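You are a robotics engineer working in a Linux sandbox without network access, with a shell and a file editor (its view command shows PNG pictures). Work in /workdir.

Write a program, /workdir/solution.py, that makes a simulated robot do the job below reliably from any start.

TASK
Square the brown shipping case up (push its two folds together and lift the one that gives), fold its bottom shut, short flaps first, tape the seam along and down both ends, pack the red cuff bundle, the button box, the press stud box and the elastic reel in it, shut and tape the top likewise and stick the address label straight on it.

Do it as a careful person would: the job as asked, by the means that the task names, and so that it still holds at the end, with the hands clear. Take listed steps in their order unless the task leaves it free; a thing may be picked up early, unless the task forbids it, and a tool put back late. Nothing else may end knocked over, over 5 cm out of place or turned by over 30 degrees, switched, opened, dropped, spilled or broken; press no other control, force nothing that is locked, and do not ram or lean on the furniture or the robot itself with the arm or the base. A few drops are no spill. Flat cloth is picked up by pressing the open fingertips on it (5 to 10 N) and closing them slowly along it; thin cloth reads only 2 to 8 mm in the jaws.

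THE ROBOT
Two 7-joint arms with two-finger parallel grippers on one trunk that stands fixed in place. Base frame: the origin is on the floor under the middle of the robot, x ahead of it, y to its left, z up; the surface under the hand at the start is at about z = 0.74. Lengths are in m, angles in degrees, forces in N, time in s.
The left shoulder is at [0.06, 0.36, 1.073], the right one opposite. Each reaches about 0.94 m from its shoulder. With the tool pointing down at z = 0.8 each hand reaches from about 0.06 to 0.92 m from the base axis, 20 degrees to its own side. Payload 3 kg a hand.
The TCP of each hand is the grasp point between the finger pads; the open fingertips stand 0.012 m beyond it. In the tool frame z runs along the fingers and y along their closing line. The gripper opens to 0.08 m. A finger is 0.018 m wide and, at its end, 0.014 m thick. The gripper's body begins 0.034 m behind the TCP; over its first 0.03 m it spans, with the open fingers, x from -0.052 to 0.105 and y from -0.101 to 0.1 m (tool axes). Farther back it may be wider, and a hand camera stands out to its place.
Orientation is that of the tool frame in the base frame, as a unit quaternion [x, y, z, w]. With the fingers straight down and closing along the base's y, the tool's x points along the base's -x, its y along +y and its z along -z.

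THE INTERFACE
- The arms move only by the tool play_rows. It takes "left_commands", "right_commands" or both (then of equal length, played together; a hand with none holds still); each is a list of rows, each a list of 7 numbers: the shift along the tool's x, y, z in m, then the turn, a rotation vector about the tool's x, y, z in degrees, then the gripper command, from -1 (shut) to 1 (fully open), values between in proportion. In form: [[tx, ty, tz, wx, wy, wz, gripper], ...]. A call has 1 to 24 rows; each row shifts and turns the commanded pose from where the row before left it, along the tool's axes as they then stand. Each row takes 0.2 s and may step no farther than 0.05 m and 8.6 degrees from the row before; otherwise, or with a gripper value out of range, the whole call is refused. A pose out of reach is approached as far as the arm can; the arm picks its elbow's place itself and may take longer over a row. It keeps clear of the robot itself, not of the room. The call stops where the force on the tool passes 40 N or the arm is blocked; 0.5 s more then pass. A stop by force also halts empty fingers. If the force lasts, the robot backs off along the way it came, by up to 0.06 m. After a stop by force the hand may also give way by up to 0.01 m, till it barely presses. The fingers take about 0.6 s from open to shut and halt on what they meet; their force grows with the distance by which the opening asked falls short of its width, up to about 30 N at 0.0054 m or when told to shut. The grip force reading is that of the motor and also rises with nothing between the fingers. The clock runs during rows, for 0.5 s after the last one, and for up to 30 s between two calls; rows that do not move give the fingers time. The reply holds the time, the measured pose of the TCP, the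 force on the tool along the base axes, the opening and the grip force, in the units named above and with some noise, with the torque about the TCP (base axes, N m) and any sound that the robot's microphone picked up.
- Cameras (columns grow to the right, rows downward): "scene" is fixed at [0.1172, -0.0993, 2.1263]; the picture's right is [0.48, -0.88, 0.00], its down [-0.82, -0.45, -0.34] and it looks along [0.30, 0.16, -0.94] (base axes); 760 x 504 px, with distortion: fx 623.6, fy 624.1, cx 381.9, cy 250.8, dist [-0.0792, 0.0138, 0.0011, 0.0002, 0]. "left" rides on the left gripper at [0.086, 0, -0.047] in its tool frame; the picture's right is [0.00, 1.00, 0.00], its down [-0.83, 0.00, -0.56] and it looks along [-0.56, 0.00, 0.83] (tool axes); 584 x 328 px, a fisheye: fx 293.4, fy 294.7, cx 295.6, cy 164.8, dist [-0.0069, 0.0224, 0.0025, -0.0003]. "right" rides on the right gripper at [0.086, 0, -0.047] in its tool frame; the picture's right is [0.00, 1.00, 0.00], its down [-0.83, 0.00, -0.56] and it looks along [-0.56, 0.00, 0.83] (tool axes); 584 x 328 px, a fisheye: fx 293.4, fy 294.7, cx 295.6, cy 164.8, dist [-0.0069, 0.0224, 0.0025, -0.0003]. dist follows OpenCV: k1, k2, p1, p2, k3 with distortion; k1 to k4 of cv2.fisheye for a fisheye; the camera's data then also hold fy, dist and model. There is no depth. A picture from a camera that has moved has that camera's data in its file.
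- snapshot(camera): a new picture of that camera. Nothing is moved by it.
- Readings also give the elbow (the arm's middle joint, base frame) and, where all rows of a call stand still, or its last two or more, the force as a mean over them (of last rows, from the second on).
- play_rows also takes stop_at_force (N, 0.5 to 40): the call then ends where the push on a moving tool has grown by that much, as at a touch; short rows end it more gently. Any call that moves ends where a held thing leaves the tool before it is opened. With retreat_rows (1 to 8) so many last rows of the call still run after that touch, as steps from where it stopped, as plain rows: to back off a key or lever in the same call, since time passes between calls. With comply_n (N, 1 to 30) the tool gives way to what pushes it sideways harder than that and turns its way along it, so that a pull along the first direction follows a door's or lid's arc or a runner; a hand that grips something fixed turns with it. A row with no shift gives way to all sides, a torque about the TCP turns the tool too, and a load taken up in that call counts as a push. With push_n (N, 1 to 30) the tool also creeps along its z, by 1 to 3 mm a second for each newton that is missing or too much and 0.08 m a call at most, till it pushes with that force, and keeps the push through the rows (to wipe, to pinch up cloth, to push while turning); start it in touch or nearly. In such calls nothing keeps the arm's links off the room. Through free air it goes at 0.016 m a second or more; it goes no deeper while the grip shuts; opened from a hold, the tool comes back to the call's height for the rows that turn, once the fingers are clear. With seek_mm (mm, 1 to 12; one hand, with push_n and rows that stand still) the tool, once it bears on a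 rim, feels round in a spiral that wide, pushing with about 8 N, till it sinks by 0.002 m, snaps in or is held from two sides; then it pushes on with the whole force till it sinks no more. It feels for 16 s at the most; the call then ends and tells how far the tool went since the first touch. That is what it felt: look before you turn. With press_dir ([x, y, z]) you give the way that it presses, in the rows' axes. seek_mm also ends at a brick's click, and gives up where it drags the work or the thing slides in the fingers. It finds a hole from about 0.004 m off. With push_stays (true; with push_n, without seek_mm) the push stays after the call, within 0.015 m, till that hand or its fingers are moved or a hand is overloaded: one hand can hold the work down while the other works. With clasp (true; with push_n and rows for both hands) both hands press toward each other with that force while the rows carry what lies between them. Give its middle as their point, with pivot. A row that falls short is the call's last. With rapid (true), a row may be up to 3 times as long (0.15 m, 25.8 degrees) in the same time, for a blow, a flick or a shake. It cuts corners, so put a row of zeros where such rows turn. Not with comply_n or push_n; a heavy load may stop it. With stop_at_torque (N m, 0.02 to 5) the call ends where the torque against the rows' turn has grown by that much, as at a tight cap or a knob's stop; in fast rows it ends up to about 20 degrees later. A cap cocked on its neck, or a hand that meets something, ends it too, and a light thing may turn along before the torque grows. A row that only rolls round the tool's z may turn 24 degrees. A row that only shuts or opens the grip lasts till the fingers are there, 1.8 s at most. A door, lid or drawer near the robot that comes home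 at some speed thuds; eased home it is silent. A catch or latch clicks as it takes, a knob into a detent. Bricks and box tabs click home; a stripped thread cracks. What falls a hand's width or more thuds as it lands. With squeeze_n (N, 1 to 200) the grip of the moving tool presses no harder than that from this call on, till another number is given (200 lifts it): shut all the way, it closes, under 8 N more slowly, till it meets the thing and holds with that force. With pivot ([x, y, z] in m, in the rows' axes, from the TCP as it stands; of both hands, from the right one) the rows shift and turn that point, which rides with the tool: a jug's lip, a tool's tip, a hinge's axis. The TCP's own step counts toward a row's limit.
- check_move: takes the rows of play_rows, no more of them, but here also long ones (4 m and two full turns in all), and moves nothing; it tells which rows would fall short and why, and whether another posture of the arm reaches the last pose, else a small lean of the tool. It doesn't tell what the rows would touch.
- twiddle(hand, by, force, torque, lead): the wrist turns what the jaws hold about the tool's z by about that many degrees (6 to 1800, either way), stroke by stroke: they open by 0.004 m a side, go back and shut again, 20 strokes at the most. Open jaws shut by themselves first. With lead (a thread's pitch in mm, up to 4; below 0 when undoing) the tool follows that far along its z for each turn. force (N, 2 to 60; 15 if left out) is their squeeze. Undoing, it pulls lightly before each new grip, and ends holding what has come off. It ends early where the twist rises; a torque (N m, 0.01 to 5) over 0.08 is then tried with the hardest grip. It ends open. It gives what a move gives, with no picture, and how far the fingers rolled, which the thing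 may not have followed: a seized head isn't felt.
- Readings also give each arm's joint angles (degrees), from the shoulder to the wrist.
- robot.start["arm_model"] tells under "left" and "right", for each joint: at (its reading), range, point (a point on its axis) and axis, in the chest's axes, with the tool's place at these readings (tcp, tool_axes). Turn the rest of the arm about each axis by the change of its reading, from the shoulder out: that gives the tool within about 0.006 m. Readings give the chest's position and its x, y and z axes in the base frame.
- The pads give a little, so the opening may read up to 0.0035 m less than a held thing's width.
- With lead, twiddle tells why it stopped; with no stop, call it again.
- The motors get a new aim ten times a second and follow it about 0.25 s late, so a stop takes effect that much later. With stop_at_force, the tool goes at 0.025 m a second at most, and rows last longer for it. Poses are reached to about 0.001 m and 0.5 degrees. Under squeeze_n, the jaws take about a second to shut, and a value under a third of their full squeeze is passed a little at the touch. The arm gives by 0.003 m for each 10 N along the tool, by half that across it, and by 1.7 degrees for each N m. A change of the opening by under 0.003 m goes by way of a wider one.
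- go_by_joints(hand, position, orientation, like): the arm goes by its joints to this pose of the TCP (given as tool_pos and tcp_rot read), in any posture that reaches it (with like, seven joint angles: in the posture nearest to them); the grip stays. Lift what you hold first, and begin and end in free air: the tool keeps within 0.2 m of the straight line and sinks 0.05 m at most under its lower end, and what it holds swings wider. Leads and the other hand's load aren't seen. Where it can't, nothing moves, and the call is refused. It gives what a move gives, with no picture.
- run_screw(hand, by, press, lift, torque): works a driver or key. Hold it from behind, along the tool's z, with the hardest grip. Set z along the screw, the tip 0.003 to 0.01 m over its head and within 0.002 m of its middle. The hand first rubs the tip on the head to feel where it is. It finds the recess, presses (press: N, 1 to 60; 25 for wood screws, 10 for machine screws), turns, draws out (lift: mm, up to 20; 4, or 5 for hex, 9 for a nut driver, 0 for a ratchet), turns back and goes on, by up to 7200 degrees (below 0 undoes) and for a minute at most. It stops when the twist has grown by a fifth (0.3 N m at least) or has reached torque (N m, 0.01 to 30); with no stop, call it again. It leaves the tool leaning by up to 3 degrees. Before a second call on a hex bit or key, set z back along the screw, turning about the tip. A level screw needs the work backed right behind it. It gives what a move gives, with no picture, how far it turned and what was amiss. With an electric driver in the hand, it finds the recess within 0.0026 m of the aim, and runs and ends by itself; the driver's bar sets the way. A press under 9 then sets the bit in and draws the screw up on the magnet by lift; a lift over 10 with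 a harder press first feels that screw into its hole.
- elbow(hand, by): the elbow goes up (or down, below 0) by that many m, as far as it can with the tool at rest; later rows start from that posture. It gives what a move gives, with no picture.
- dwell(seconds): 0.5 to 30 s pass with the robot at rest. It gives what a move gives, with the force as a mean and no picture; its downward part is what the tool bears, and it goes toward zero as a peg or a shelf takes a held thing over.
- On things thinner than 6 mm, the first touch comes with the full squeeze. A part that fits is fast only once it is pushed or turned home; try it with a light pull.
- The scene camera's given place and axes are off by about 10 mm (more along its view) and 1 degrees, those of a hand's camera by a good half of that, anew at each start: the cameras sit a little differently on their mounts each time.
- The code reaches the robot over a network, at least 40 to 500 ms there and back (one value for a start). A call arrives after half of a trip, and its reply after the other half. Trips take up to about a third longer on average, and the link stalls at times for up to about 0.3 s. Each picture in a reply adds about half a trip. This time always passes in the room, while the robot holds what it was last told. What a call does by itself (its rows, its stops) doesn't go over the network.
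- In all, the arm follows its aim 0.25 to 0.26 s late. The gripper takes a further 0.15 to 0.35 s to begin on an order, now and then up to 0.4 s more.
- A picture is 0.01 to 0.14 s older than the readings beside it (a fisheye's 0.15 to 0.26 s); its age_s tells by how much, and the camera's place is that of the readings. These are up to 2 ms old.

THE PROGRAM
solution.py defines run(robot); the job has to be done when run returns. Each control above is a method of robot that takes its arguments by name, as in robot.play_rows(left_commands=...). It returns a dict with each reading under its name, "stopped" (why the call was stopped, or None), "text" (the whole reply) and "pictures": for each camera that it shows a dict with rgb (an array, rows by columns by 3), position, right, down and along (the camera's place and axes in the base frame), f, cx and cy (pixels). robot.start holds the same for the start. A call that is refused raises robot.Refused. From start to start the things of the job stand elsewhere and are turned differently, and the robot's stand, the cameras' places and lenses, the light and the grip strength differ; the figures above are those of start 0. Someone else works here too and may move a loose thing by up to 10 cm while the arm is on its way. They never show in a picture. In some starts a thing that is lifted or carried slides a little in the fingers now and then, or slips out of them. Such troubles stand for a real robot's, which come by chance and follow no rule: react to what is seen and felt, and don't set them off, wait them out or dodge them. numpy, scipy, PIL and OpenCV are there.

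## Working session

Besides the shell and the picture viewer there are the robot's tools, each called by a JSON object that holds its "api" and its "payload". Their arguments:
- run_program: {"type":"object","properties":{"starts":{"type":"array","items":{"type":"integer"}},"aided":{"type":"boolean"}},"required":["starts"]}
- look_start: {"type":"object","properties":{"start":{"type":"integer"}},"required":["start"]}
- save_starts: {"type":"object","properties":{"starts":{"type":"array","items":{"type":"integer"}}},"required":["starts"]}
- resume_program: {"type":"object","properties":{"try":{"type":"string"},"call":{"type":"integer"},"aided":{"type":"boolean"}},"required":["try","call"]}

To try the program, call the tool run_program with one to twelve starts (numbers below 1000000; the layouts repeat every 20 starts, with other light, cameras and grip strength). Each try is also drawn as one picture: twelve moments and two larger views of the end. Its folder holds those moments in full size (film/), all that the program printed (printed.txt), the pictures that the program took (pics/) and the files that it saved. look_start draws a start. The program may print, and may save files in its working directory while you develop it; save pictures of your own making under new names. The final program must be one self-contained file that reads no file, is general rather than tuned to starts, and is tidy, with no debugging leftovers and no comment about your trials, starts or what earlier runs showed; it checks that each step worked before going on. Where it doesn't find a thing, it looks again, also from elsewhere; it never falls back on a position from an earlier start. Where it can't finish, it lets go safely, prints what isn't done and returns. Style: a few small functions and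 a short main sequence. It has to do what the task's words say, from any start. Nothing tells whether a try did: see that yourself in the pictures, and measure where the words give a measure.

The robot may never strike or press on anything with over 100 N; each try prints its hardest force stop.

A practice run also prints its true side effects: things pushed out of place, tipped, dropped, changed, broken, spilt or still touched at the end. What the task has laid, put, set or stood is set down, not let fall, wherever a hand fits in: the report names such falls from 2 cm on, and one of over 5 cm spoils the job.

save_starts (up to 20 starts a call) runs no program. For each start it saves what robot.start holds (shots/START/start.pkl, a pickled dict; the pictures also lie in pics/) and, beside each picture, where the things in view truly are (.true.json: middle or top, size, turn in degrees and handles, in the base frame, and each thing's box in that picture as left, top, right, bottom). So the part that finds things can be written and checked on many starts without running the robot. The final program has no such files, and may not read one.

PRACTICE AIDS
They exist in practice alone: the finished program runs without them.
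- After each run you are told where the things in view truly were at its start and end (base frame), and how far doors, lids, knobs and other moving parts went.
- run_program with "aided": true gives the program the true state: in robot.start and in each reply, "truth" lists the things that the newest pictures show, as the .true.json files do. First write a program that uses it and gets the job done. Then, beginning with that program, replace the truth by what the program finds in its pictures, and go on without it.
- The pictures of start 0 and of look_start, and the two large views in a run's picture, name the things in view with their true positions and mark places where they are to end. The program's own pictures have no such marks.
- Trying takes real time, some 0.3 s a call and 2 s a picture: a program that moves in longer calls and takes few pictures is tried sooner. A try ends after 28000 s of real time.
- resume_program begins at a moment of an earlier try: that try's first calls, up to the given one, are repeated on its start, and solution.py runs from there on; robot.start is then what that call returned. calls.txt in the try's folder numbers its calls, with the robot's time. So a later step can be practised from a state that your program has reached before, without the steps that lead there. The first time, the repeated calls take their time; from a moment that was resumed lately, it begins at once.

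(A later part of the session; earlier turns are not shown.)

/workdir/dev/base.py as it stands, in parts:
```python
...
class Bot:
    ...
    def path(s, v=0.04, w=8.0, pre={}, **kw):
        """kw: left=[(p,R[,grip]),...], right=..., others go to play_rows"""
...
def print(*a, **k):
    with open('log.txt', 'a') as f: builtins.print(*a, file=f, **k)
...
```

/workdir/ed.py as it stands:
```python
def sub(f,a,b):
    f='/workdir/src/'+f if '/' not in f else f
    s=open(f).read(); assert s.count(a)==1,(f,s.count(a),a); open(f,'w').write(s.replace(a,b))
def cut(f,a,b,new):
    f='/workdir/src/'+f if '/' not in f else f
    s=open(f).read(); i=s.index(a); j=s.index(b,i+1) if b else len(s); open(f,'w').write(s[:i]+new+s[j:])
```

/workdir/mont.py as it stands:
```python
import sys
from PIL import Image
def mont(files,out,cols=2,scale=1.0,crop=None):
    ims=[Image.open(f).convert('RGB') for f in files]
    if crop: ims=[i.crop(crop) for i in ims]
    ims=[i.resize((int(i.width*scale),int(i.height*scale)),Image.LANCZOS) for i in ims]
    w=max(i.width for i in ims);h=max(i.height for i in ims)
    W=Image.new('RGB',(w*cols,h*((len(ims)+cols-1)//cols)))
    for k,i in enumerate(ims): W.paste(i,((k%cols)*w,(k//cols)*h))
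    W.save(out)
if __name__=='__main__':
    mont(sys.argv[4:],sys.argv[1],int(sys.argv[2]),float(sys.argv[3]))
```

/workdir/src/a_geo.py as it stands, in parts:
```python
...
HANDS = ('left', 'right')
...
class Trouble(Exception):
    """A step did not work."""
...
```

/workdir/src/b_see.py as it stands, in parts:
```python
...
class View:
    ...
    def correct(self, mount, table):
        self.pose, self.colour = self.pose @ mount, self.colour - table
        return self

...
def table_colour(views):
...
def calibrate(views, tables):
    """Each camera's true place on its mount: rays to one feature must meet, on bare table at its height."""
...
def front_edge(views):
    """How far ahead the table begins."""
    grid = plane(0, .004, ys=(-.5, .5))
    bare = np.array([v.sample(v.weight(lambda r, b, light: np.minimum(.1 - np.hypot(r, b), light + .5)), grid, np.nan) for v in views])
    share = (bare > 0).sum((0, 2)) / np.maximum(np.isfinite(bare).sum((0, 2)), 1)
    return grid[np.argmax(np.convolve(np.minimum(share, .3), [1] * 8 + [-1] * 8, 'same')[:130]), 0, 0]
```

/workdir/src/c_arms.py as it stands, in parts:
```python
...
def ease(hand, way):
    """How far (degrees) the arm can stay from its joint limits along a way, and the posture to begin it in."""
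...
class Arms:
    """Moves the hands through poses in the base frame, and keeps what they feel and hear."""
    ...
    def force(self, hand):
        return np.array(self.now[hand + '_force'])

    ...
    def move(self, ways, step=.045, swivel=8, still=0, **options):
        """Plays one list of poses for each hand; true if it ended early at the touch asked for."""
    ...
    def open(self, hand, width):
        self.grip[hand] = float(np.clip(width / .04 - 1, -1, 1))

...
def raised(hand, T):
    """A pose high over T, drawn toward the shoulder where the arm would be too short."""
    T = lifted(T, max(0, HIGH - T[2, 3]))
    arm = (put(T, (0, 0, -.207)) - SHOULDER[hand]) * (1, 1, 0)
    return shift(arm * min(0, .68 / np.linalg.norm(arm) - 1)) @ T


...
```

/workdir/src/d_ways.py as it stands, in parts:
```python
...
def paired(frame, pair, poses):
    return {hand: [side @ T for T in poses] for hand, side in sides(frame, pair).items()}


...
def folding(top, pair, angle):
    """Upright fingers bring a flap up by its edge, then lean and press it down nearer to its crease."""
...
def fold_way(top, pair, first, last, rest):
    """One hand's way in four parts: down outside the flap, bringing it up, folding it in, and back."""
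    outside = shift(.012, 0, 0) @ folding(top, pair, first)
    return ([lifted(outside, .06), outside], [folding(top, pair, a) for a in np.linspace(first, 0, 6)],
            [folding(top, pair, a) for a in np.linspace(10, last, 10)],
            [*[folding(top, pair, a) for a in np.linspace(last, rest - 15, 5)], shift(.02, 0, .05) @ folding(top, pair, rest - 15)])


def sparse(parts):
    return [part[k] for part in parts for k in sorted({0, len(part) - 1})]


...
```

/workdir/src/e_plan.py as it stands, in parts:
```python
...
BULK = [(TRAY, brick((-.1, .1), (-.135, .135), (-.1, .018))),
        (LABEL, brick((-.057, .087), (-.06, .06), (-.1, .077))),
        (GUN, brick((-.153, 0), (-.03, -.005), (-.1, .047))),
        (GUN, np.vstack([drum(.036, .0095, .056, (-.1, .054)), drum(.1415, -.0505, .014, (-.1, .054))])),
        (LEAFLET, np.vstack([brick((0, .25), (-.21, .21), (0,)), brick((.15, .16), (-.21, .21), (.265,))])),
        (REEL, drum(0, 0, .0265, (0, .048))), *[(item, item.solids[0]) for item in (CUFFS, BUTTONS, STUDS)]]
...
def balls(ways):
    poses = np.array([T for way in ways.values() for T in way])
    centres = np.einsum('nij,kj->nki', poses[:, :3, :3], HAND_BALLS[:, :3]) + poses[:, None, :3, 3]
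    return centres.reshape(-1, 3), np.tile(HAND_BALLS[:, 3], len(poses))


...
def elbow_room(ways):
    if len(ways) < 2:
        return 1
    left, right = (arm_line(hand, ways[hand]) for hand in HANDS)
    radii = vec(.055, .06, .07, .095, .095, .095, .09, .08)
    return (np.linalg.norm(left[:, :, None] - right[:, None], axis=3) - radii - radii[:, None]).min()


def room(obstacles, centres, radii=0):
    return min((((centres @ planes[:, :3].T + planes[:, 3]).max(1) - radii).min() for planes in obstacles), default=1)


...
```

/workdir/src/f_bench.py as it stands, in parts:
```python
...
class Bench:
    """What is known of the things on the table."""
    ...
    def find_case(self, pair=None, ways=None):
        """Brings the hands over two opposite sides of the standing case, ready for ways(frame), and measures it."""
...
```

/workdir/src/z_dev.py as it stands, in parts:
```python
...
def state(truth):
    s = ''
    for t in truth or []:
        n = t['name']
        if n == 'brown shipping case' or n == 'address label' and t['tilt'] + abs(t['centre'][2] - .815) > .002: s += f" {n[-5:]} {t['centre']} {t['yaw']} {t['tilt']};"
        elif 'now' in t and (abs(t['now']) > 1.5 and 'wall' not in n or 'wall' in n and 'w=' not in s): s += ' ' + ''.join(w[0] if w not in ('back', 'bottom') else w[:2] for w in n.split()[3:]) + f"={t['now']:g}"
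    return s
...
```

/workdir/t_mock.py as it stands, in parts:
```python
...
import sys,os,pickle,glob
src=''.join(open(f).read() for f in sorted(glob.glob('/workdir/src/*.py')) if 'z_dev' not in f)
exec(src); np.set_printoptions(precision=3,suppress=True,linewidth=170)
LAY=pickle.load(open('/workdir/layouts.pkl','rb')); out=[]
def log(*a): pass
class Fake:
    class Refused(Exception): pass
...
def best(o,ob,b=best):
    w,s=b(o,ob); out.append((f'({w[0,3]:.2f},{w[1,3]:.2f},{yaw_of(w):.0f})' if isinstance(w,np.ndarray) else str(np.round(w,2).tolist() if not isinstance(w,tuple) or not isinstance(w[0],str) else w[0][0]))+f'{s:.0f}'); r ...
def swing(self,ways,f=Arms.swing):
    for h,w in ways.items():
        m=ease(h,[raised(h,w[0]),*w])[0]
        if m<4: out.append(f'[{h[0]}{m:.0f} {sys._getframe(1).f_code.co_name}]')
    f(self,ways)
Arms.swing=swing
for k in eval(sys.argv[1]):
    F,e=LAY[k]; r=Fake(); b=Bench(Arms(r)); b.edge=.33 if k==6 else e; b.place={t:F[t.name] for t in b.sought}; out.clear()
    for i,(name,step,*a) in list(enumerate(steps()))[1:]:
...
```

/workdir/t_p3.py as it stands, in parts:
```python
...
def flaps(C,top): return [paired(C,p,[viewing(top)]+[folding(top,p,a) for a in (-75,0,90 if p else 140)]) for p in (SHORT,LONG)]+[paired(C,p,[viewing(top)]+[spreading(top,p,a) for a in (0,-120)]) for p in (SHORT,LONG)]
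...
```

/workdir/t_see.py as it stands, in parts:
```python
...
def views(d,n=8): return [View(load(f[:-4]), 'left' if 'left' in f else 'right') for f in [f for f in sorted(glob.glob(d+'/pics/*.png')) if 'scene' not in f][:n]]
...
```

```bash
cd /workdir && python - <<'E' && ./mock '(1,2,4,5,7,10,12,13,17,18,19)' | sed -E 's/\| (turn_|label)[^|]*//g'
import sys; sys.path.insert(0,'/workdir')
from ed import *
F='/workdir/t_mock.py'
sub(F,"""    w,s=b(o,ob); out.append(""","""    w,s=b(o,ob)
    if s<WHY and w is not None:
        _,cost,moves,load=next(x for x in o if x[0] is w)
        names=['body']*3+[t.name[-4:] for t,_ in BULK if t in BENCH.place]
        T=[(600*room([p],load),'load/'+n) for p,n in zip(ob,names)]+[(600*room([p],*balls(m)),f'hand{i}/'+n) for p,n in zip(ob,names) for i,m in enumerate(moves)]
        T+=[(600*elbow_room(m),f'elbow{i}') for i,m in enumerate(moves)]+[(ease(h,[raised(h,y[0]),*y])[0],f'ease{i}{h[0]}') for i,m in enumerate(moves) for h,y in m.items()]
        out.append('<'+' '.join(f'{n}:{v:.0f}' for v,n in sorted(T)[:3] if v<10)+f' c{cost:.0f}>')
    out.append(""")
sub(F,"b=Bench(Arms(r));","BENCH=b=Bench(Arms(r));")
sub(F,"def log(*a): pass","def log(*a): pass\nWHY=3")
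E
```

```text
1 | open_ <hand0/ gun:-4 hand0/tray:8 c0> (0.53,0.00,-76)-4 (0.61,-0.06,-105)13 | stand (0.59,-0.12,-105)11 | make_ (0.59,-0.08,-45)10 r14 | tape (0.63,0.04,-180)5 | make_ <ease0r:8 c5> (0.55,-0.08,-60)3 r15 | tape (0.63,0.04,-180)5 
2 | open_ <hand0/abel:-5 ease0l:6 c6> (0.43,0.09,-54)-10 (0.47,0.13,-54)6 | stand (0.47,0.00,-105)4 | make_ (0.59,0.04,45)10 r15 | tape (0.63,0.04,-180)8 | make_ <hand0/flet:9 elbow0:9 c7> (0.59,0.08,60)2 r14 | fold [r-99 find_case] UNREACH right fold<module> | tape <load/flet:8 c6> (0.63,0.12,-180)2 
4 | open_ (0.56,-0.03,-106)6 (0.56,-0.03,-106)6 | stand (0.55,-0.14,-105)11 | make_ (0.59,-0.06,-45)10 r14 | tape (0.63,0.06,-180)8 | make_ <hand1/abel:7 hand8/abel:7 ease2r:8 c6> (0.55,-0.02,45)1 r14 | tape (0.63,0.06,-180)8 
5 | open_ <hand0/ gun:-5 hand0/ gun:0 hand0/ box:4 c0> (0.46,-0.06,-94)-5 (0.54,-0.04,-94)6 | stand (0.50,-0.14,-105)4 | make_ <ease0r:9 c6> (0.54,-0.06,-45)3 r14 | tape <ease0r:4 ease1r:5 hand0/body:6 c6> (0.54,0.02,-150)-2 [r4 tape] | make_ <hand2/abel:3 hand3/abel:4 elbow2:8 c4> (0.54,-0.06,-30)-1 r16 | tape <hand0/flet:4 hand1/flet:4 hand2/abel:8 c7> (0.54,0.06,-150)-3 
7 | open_ <hand0/ box:4 hand0/ gun:9 c6> (0.46,-0.16,-78)-2 <hand1/body:-0 load/abel:0 ease1r:1 c2> (0.56,-0.22,-78)-2 | stand <hand0/body:-0 ease0r:3 ease1l:4 c5> (0.51,-0.25,-75)-5 [r0 stand_case] | squar [l1 square_case] | make_ (0.59,-0.17,-45)5 r15 | tape <load/flet:0 c6> (0.71,-0.17,165)-6 | make_ <hand3/abel:5 hand2/abel:7 ease0r:7 c6> (0.55,-0.17,-45)-1 r15 | tape <load/flet:0 hand2/abel:2 load/abel:2 c6> (0.67,-0.21,-180)-6 [r3 tape] 
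10 | open_ (0.41,-0.03,-67)10 (0.53,-0.03,-105)4 | stand <hand0/body:7 load/tray:8 c4> (0.57,-0.01,-105)3 | make_ (0.53,0.03,45)4 r15 | tape <ease0r:4 ease1r:4 hand0/body:7 c4> (0.53,0.03,-150)-1 [r3 tape] | make_ <hand1/flet:6 ease2r:7 c6> (0.53,-0.01,45)0 r15 | tape <ease0r:8 ease1r:8 hand0/flet:9 c5> (0.53,0.07,-150)3 
12 | open_ <hand0/abel:-3 c6> (0.54,0.05,-53)-9 (0.54,0.07,-75)14 | stand (0.56,0.06,-90)11 | make_ (0.60,0.06,45)11 r14 | tape (0.60,0.06,-180)8 | make_ (0.60,0.10,45)11 r14 | tape (0.60,0.10,-180)9 
13 | open_ <hand0/ gun:-7 hand0/ box:4 hand0/ gun:6 c0> (0.60,-0.00,-72)-7 (0.56,-0.04,-105)10 | stand (0.61,-0.14,-105)10 | make_ <elbow0:-3 c6> (0.61,-0.02,60)-8 r16 | tape (0.73,-0.14,165)8 | make_ <hand3/abel:5 c5> (0.65,-0.06,-45)-0 r15 | tape (0.69,-0.02,165)8 
17 | open_ <hand0/ gun:3 hand0/ gun:6 hand0/ box:6 c6> (0.39,0.06,-88)-3 <load/ gun:5 ease1r:5 hand1/body:7 c3> (0.51,-0.02,-90)2 | stand <ease1l:5 ease0r:5 hand0/body:7 c4> (0.53,-0.02,-90)1 | make_ (0.57,0.02,45)9 r14 | tape <ease0r:4 ease1r:5 c5> (0.53,0.06,-150)-0 [r4 tape] | make_ <hand2/flet:8 ease0l:8 hand1/abel:9 c5> (0.49,0.06,30)2 r14 | tape <load/abel:7 hand0/body:8 hand1/body:8 c7> (0.61,-0.06,165)1 
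18 | open_ <hand0/ gun:7 c6> (0.47,-0.09,-73)1 (0.55,-0.09,-105)4 | stand <ease0r:7 load/tray:7 c5> (0.56,-0.20,-105)2 | make_ (0.60,-0.12,-45)9 r14 | tape <ease0r:7 ease1r:8 c6> (0.68,-0.08,-180)1 | make_ <hand3/abel:8 elbow2:9 elbow3:9 c6> (0.56,-0.04,-30)2 r14 | tape (0.68,-0.04,-180)9 
19 | open_ (0.64,-0.02,-87)9 (0.64,-0.02,-87)16 | stand (0.61,-0.06,-105)11 | make_ <elbow0:-4 c5> (0.61,-0.02,60)-8 r16 | tape (0.61,0.10,-180)9 | make_ (0.65,0.02,45)11 r15 | tape (0.65,0.06,-180)11 
```

```bash
cd /workdir && cat > /tmp/exp.py <<'E'
def fold(bench, pair):
    arms, top = bench.arms, bench.top
    arms.grip = dict.fromkeys(HANDS, 1.)
    way = lambda: fold_way(top, pair, min(bench.flaps[pair] - 10, -12), 92, 40)
    bench.find_case(pair, lambda frame: paired(frame, pair, sparse(way())))
    down, up, inward, back = (paired(bench.case, pair, part) for part in way())
    arms.move(down, step=.03); arms.move(up, step=.007)
    for a in (10, 16, 20, 24, 27, 30, 33, 36, 39, 42, 45, 48, 52):
        arms.move(paired(bench.case, pair, [folding(top, pair, a)]), step=.003, still=4)
        T = robot_truth(arms)
        log(a, arms.force('left'), arms.force('right'), T)
    raise Trouble('done')
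def robot_truth(arms):
    return state(arms.robot.snapshot(camera='left').get('truth')).split(';')[-1]
E
./mk from=048_start42:7 add=/tmp/exp.py
```

```text
resume 048_start42 call 106
1494 lines
```

{"api": "resume_program", "payload": {"try": "048_start42", "call": 106, "aided": true}}

```text
start 42: the program ran to its end; ended at 310 s after 35 calls; force stops 0; side effects: parcel back bottom is still touched; parcel front bottom is still touched; picture: runs/049_start42/film.png
truly, at the start (base frame, m): brown shipping case middle [0.454, 0.087, 0.742], turned -54.0 degrees; red cuff bundle middle [0.48, 0.381, 0.762], turned 73.0 degrees; brown shipping case inside top [0.418, 0.061, 0.818], turned -54.0 degrees; button box middle [0.602, 0.34, 0.762], turned 157.0 degrees; press stud box middle [0.629, 0.421, 0.764], turned 165.0 degrees; elastic reel middle [0.501, 0.465, 0.766], turned 71.0 degrees; address label middle [0.713, -0.165, 0.815], turned -55.0 degrees; brown shipping case back wall middle [0.542, -0.034, 0.751], turned to 178.0 degrees (shut 90.0, open 0.0); brown shipping case back top flap middle [0.614, 0.018, 0.751], turned to 0.0 degrees (shut 90.0, open 0.0); brown shipping case back bottom flap middle [0.47, -0.086, 0.751], turned to 0.0 degrees (shut 90.0, open 0.0); brown shipping case left wall middle [0.433, 0.116, 0.748], turned to 2.0 degrees (shut 90.0, open 0.0); brown shipping case front top flap middle [0.526, 0.139, 0.742], turned to 0.0 degrees (shut 90.0, open 0.0); brown shipping case front bottom flap middle [0.382, 0.035, 0.742], turned to 0.0 degrees (shut 90.0, open 0.0); grey trims tray middle [0.549, 0.402, 0.748], turned 71.0 degrees; brown shipping case left top flap middle [0.502, 0.165, 0.748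], turned to 0.0 degrees (shut 90.0, open 0.0); brown shipping case left bottom flap middle [0.365, 0.066, 0.748], turned to 0.0 degrees (shut 90.0, open 0.0)
truly, at the end (base frame, m): brown shipping case middle [0.52, 0.052, 0.866], turned -136.0 degrees; red cuff bundle middle [0.48, 0.381, 0.762], turned 73.0 degrees; brown shipping case inside top [0.573, -0.003, 0.911], turned -136.0 degrees; button box middle [0.602, 0.34, 0.762], turned 157.0 degrees; press stud box middle [0.629, 0.421, 0.764], turned 165.0 degrees; elastic reel middle [0.501, 0.465, 0.766], turned 71.0 degrees; brown shipping case back bottom flap middle [0.607, -0.037, 0.942], turned to 49.0 degrees (shut 90.0, open 0.0); brown shipping case front bottom flap middle [0.541, 0.031, 0.941], turned to 51.7 degrees (shut 90.0, open 0.0); brown shipping case left bottom flap middle [0.626, 0.049, 0.915], turned to 87.2 degrees (shut 90.0, open 0.0); brown shipping case right bottom flap middle [0.521, -0.055, 0.915], turned to 87.0 degrees (shut 90.0, open 0.0); brown shipping case back wall middle [0.627, -0.058, 0.866], turned to 90.3 degrees (shut 90.0, open 0.0); brown shipping case right wall middle [0.494, -0.081, 0.866], turned to 89.7 degrees (shut 90.0, open 0.0); brown shipping case front top flap middle [0.52, 0.051, 0.778], turned to 1.1 degrees (shut 90.0, open 0.0); brown shipping case back top flap middle [0.627, -0.058, 0.778], turned to 0.4 degrees (shut 90.0, open 0.0); brown shipping case right top flap middle [0.494, -0.081, 0.782], turned to 1.1 degrees (shut 90.0, open 0.0); label feeder middle [0.734, -0.15, 0.777], turned -55.0 degrees
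truly, parts that move: brown shipping case back wall turns from 90 (shut) to 0 (open) degrees: 178 at the start, 45 to 178 on the way, 90.3 at the end; brown shipping case back top flap turns from 90 (shut) to 0 (open) degrees: 0 at the start, -1.2 to 2.1 on the way, 0.4 at the end; brown shipping case back bottom flap turns from 90 (shut) to 0 (open) degrees: 0 at the start, -103.2 to 49 on the way, 49 at the end; brown shipping case left wall turns from 90 (shut) to 0 (open) degrees: 2 at the start, 2 to 135 on the way, 89.7 at the end; brown shipping case front top flap turns from 90 (shut) to 0 (open) degrees: 0 at the start, -0.4 to 3.1 on the way, 1.1 at the end; brown shipping case front bottom flap turns from 90 (shut) to 0 (open) degrees: 0 at the start, -105.8 to 51.7 on the way, 51.7 at the end; brown shipping case left top flap turns from 90 (shut) to 0 (open) degrees: 0 at the start, -1.8 to 0 on the way, -1.2 at the end; brown shipping case left bottom flap turns from 90 (shut) to 0 (open) degrees: 0 at the start, 0 to 136.7 on the way, 87.2 at the end
```

```bash
cd /workdir; cut -c1-150 runs/049_start42/log.txt
```

```text
#7 fold the long flaps (call 106, t 262)
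    edges [ 88.  84.  82. -57. -53.] 0.58
  case [ 0.5769 -0.0026 44.625 ] skew 88 flaps 83 -55 moved 2 err [ 1.2513 -2.1132] -0.4 |  babof=-56.1 fbof=-57.6 lbof=82.7 baw=91.5 rbof=82.9
10 [-1.2  1.3 -0.1] [ 1.  -1.2 -0.6]  fbof=11.4 babof=7.4 baw=91.4 lbof=82.8 rbof=82.7
16 [-1.9  1.7  0. ] [ 1.8 -1.7  0.3]  fbof=17.7 babof=13.5 baw=90.8 lbof=83.1 rbof=82.7
20 [-1.2  1.6  0.8] [ 1.9 -0.7  0.3]  fbof=21.4 babof=17.3 lbof=83.3 baw=90.5 rbof=82.7
24 [-1.3  1.7  1.1] [ 1.8 -2.   0.5]  fbof=24.4 babof=22.1 lbof=83.5 baw=90.2 rbof=82.9
27 [-1.9  3.1  1.9] [ 2.2 -2.6  2. ]  babof=25.2 fbof=26.4 lbof=83.8 baw=90.1 rbof=83.5 batf=1.6
30 [-1.7  2.1  3.2] [ 2.8 -1.5  0.7]  babof=28.8 fbof=29.1 lbof=84.3 baw=90.1 rbof=84.2 batf=2.1
33 [-0.4  0.8  1.3] [ 0.8 -1.   1. ]  fbof=32.6 babof=31.2 lbof=84.9 baw=90.1 rbof=84.9 batf=1.6
36 [-2.   0.8  3.3] [ 1.5 -0.9  2.3]  fbof=36.2 babof=35.2 lbof=85.4 rbof=85.5 baw=90.1
39 [-1.6  1.3  3. ] [ 0.1 -2.4  1.8]  fbof=39.2 babof=36.5 lbof=85.9 rbof=85.8 baw=90.1
42 [-0.9  1.2  4.1] [ 0.2 -2.8  2. ]  babof=40.4 fbof=41.4 lbof=86.1 rbof=86.1 baw=90
45 [-1.8  1.5  2. ] [-0.5 -1.9  3.9]  babof=43.3 fbof=45.7 lbof=86.6 rbof=86.5 baw=90.2
48 [-1.5  0.9  3.7] [ 2.2 -0.3  2. ]  babof=45.6 fbof=48.3 lbof=86.9 rbof=86.7 baw=90.2
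52 [-0.6  0.4  4.1] [3.1 1.3 4. ]  babof=49 fbof=51.7 lbof=87.2 rbof=87 baw=90.3
TROUBLE done call 140 ['fold:1491']
end 140 309.8 grip 0.1 0.2
```

```bash
cd /workdir; python mont.py /tmp/m.png 3 1 runs/048_start40/pics/{329_left,345_left}.png $(ls runs/048_start55/pics/*left.png | tail -2) $(ls runs/048_start49/pics/*left.png | tail -2); grep -h "refit" runs/048_start{40,55,49}/log.txt | grep -v "gun\|shipping"; awk '/^#14/,0' runs/048_start40/trace.txt | cut -c1-200
```

```text
  refit red cuff bundle tint 0.60 [-0.0009  0.001   0.    ]
  refit button box tint -0.47 [-0.0004  0.0004 -0.25  ]
  refit red cuff bundle tint 0.60 [0.0007 0.0012 2.    ]
  refit button box tint -0.29 [-0.0004  0.0004  0.25  ]
  refit red cuff bundle tint 0.59 [0.0021 0.0005 0.    ]
  refit button box tint -0.25 [-0.0001 -0.0013 -1.25  ]
#14 pack the red cuff bundle (call 283, t 632)
  best of 2: 180 16 cpu 0
284 633s by_joints:515<swing:529 l [0.604 0.291 1.111] F[-0.3 -0.4  0. ] T0.04 g0.0 m66
285 635s pack:1297 l [0.605 0.289 0.856] F[-0.6 -0.8  0.7] T0.02 g0.0664 m54
286 636s spy_look:1416<confirm:873 l [0.605 0.289 0.856] F[-0.5  0.8 -0.1] T0.02 g0.0664 m54
287 snap left ['spy_look:1416']   case [0.603, -0.024, 0.792] -136.0 90; ltf=-61.7 lw=89.5 batf=-67.7 lbof=89.7 babof=90 fbof=90
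  refit red cuff bundle tint 0.60 [-0.0009  0.001   0.    ]
288 637s pack:1300 l [0.606 0.291 0.811] F[0.  0.7 1.2] T0.04 g0.0664 m54
289 639s pack:1301 l [0.605 0.292 0.777] F[-0.1  0.6 -0.9] T0.05 g0.0664 m55
290 642s jaws:483<pack:1302 l [0.605 0.292 0.777] F[-0.1  0.4 -0.5] T0.08 g0.05 m55
291 644s pack:1303 l [0.604 0.29  0.977] F[-0.4 -0.1 -1.4] T0.02 g0.05 m56
292 646s rise:508<swing:526 l [0.604 0.294 1.108] F[ 0.  -0.5 -0.8] T0.06 g0.05 m66
293 648s by_joints:515<swing:529 l [0.585 0.081 1.11 ] F[ 0.5 -0.1 -1. ] T0.02 g0.05 m78
294 651s pack:1305 l [0.584 0.081 0.819] F[ 0.3  0.5 -2. ] T0.02 g0.05 m58
295 654s pack:1306 l [0.584 0.08  0.79 ] F[-0.4 -0.9 -0.8] T0.05 g0.05 m55 stopped in row 9 (left hand): the force on the tool changed by as much as was asked; the commanded pose now lies on the row's
296 656s jaws:483<pack:1307 l [0.584 0.08  0.791] F[-0.4  0.3  0.8] T0.04 g0.0567 m55
297 658s pack:1310 l [0.584 0.081 0.959] F[ 0.1  1.6 -0.3] T0.02 g0.0567 m72
#15 pack the button box (call 297, t 658)
  best of 2: 180 16 cpu 0
298 660s rise:508<swing:526 l [0.586 0.08  1.109] F[0.2 0.1 0.2] T0.02 g0.0637 m78
299 662s by_joints:515<swing:529 l [0.592 0.419 1.11 ] F[-0.1  0.3  0.1] T0.04 g0.0637 m56
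300 664s pack:1297 l [0.595 0.418 0.856] F[-0.1 -0.1  0.9] T0.02 g0.0637 m47
301 665s spy_look:1416<confirm:873 l [0.595 0.418 0.856] F[-0.1 -0.6  1.4] T0.05 g0.0637 m47
302 snap left ['spy_look:1416']   case [0.602, -0.028, 0.792] -137.0 90; ltf=-61.7 lw=89.5 batf=-67.7 lbof=89.7 babof=90
  refit button box tint -0.47 [-0.0004  0.0004 -0.25  ]
TROUBLE the button box has moved call 302 ['pack:1298', 'confirm:874', 'check:21']
end 302 665.0 grip 0.1 14.4
303 snap scene []   case [0.602, -0.028, 0.792] -137.0 90; ltf=-61.7 lw=89.5 batf=-67.7 lbof=89.7 babof=90
```

View /tmp/m.png

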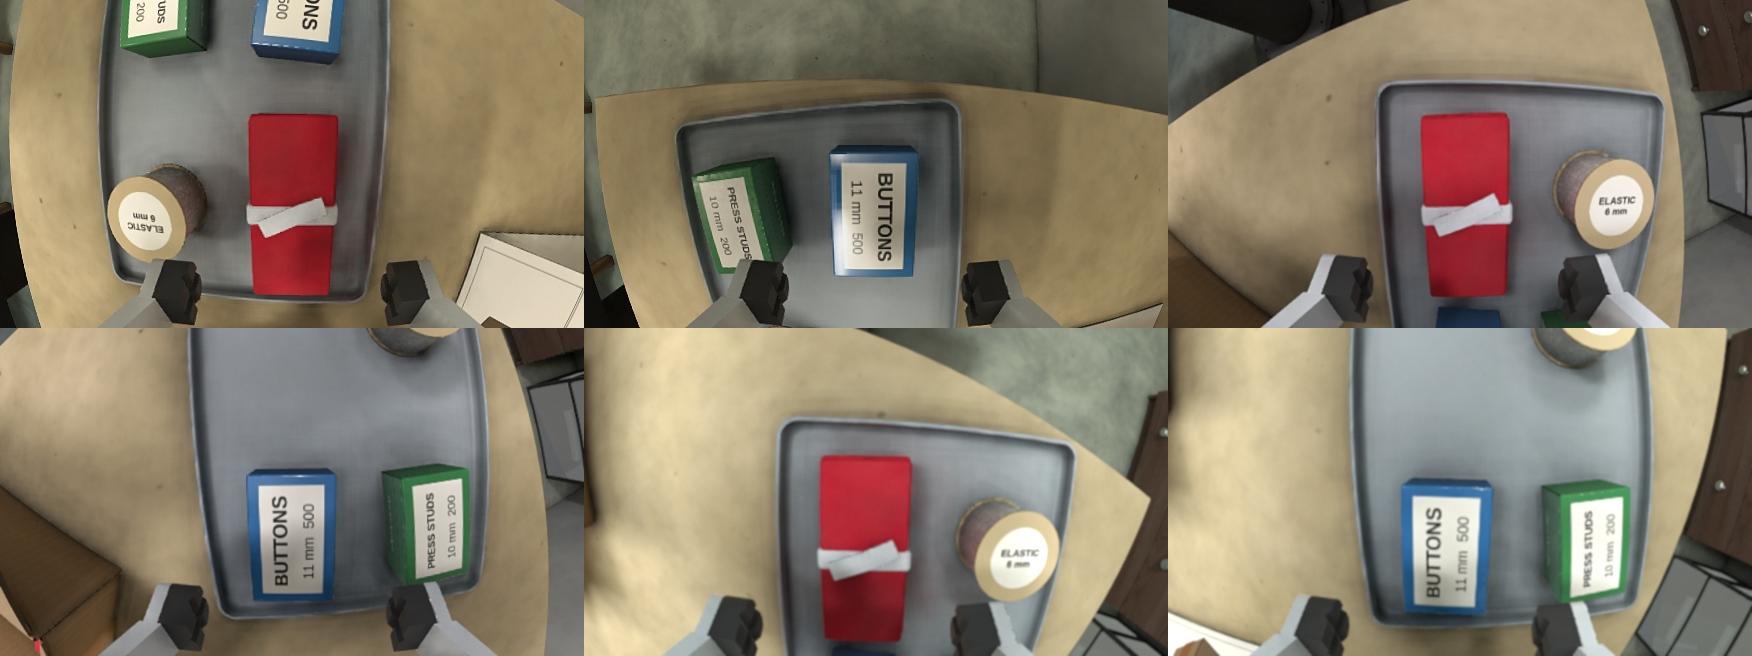

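```bash
cd /workdir && ls t_*.py *.pkl runs | tr '\n' ' '; echo; cat t_see.py 2>/dev/null | head -60
```

```text
layouts.pkl t_c2.py t_c3.py t_cal.py t_case.py t_col.py t_edge.py t_gun.py t_lay.py t_mock.py t_p2.py t_p3.py t_plan.py t_see.py t_tail.py  runs: 002_start5 003_start15 004_start15 005_start15 006_start15 007_start15 008_start15 009_start15 010_start15 011_start15 012_start15 013_start15 014_start15 015_start15 016_start15 017_start15 018_start15 019_start15 020_start15 021_start15 022_start15 023_start15 024_start15 025_start15 026_start15 027_start15 028_start15 029_start15 030_start15 031_start15 032_start15 033_start15 034_start15 035_start15 036_start15 037_start15 038_start20 038_start21 038_start22 038_start23 038_start24 038_start25 038_start26 038_start27 039_start15 040_start15 041_start15 042_start28 042_start29 042_start30 042_start31 042_start32 042_start33 042_start34 042_start35 042_start36 042_start37 042_start38 042_start39 043_start40 043_start41 043_start42 043_start43 043_start46 043_start55 044_start40 044_start42 044_start43 044_start55 045_start40 045_start42 045_start43 045_start47 045_start53 045_start55 046_start47 047_start40 047_start42 047_start47 047_start55 048_start40 048_start42 048_start45 048_start47 048_start49 048_start53 048_start55 048_start58 049_start42 
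exec(open('src/a_geo.py').read()+open('src/b_see.py').read())
import json,glob,pickle,time,sys
from PIL import Image
np.set_printoptions(precision=4,suppress=True,linewidth=160)
def load(f):
    p=json.load(open(f+'.json')); p['rgb']=np.array(Image.open(f+'.png').convert('RGB')); return p
def views(d,n=8): return [View(load(f[:-4]), 'left' if 'left' in f else 'right') for f in [f for f in sorted(glob.glob(d+'/pics/*.png')) if 'scene' not in f][:n]]
TR={FLAT:('brown shipping case',0),GUN:('red tape gun',0),LABEL:('address label',90),TRAY:('grey trims tray',0),LEAFLET:('shipping case leaflet',90),CUFFS:('red cuff bundle',90),BUTTONS:('button box',0),STUDS:('press stud box',0),REEL:('elastic reel',0)}
def err(th,F,T):
    n,dy=TR[th]
    if F is None: return 'NONE'
    if n not in T: return '?'
    t=T[n]; E=inv(spot(*t['centre'][:2],t['yaw']+dy))@F
    return f"{E[0,3]*1000:.0f},{E[1,3]*1000:.0f},{(yaw_of(E)+90)%180-90:.0f}"
if __name__=='__main__':
  for d in sorted(glob.glob(sys.argv[1])):
    V=views(d); T=pickle.load(open(d+'/truth.pkl','rb')); t=time.time()
    tab={h:table_colour([v for v in V if v.hand==h]) for h in HANDS}; M=calibrate(V,tab); V=[v.correct(M[v.hand],tab[v.hand]) for v in V]; o=''; t1=time.time()-t
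    W=V[2:]; L=[v for v in W if v.hand=='left']; R=[v for v in W if v.hand=='right']; F={}
    for th in TR:
        vs=L if th in (TRAY,CUFFS,BUTTONS,STUDS,REEL) else R if th in (GUN,LABEL) else W
        al=near(F[TRAY],.2) if th in (CUFFS,BUTTONS,STUDS,REEL) else (lambda g:True)
        if th is REEL: al=lambda g: near(F[TRAY],.25)(g)&~np.any([near(F[o],.045)(g) for o in (CUFFS,BUTTONS,STUDS) if F[o] is not None],0)
        F[th]=locate(vs,th,al); o+=f" {th.name.split()[-2 if 'box' in th.name else -1][:4]} {err(th,F[th],T)}({search(vs,th,al)[0]:.1f})"
    print(d[-2:],o,f'edge {front_edge(W):.2f} {t1:.0f}+{time.time()-t-t1:.0f}s')
```

```bash
cd /workdir && cat > t_e2.py <<'E'
import sys; a=sys.argv[1:]; sys.argv=sys.argv[:1]
exec(open('t_see.py').read().split("if __name__")[0].replace("else 'right')","else 'right',.08)"))
for d in sorted(glob.glob(a[0])):
    V=views(d); tab={h:table_colour([v for v in V if v.hand==h]) for h in HANDS}; M=calibrate(V,tab); V=[v.correct(M[v.hand],tab[v.hand]) for v in V]
    print(d[-2:],f'{front_edge(V[2:]):.3f}',end='; ',flush=True)
E
(python t_e2.py 'runs/038*' & python t_e2.py 'runs/042*'; wait); echo; python - <<'E'
import pickle
L=pickle.load(open('/workdir/layouts.pkl','rb')); print([round(float(L[k][1]),3) for k in range(20)])
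E
```

```text
28 0.426; 20 0.326; 21 0.378; 29 0.326; 22 0.326; 30 0.278; 23 0.378; 31 0.374; 32 0.422; 24 0.326; 25 0.326; 33 0.474; 34 0.326; 26 0.330; 27 0.378; 35 0.378; 36 0.378; 37 0.278; 38 0.378; 39 0.478; 
[0.326, 0.374, 0.326, 0.378, 0.326, 0.318, 0.17, 0.374, 0.422, 0.326, 0.274, 0.374, 0.418, 0.47, 0.322, 0.374, 0.374, 0.274, 0.378, 0.474]
```

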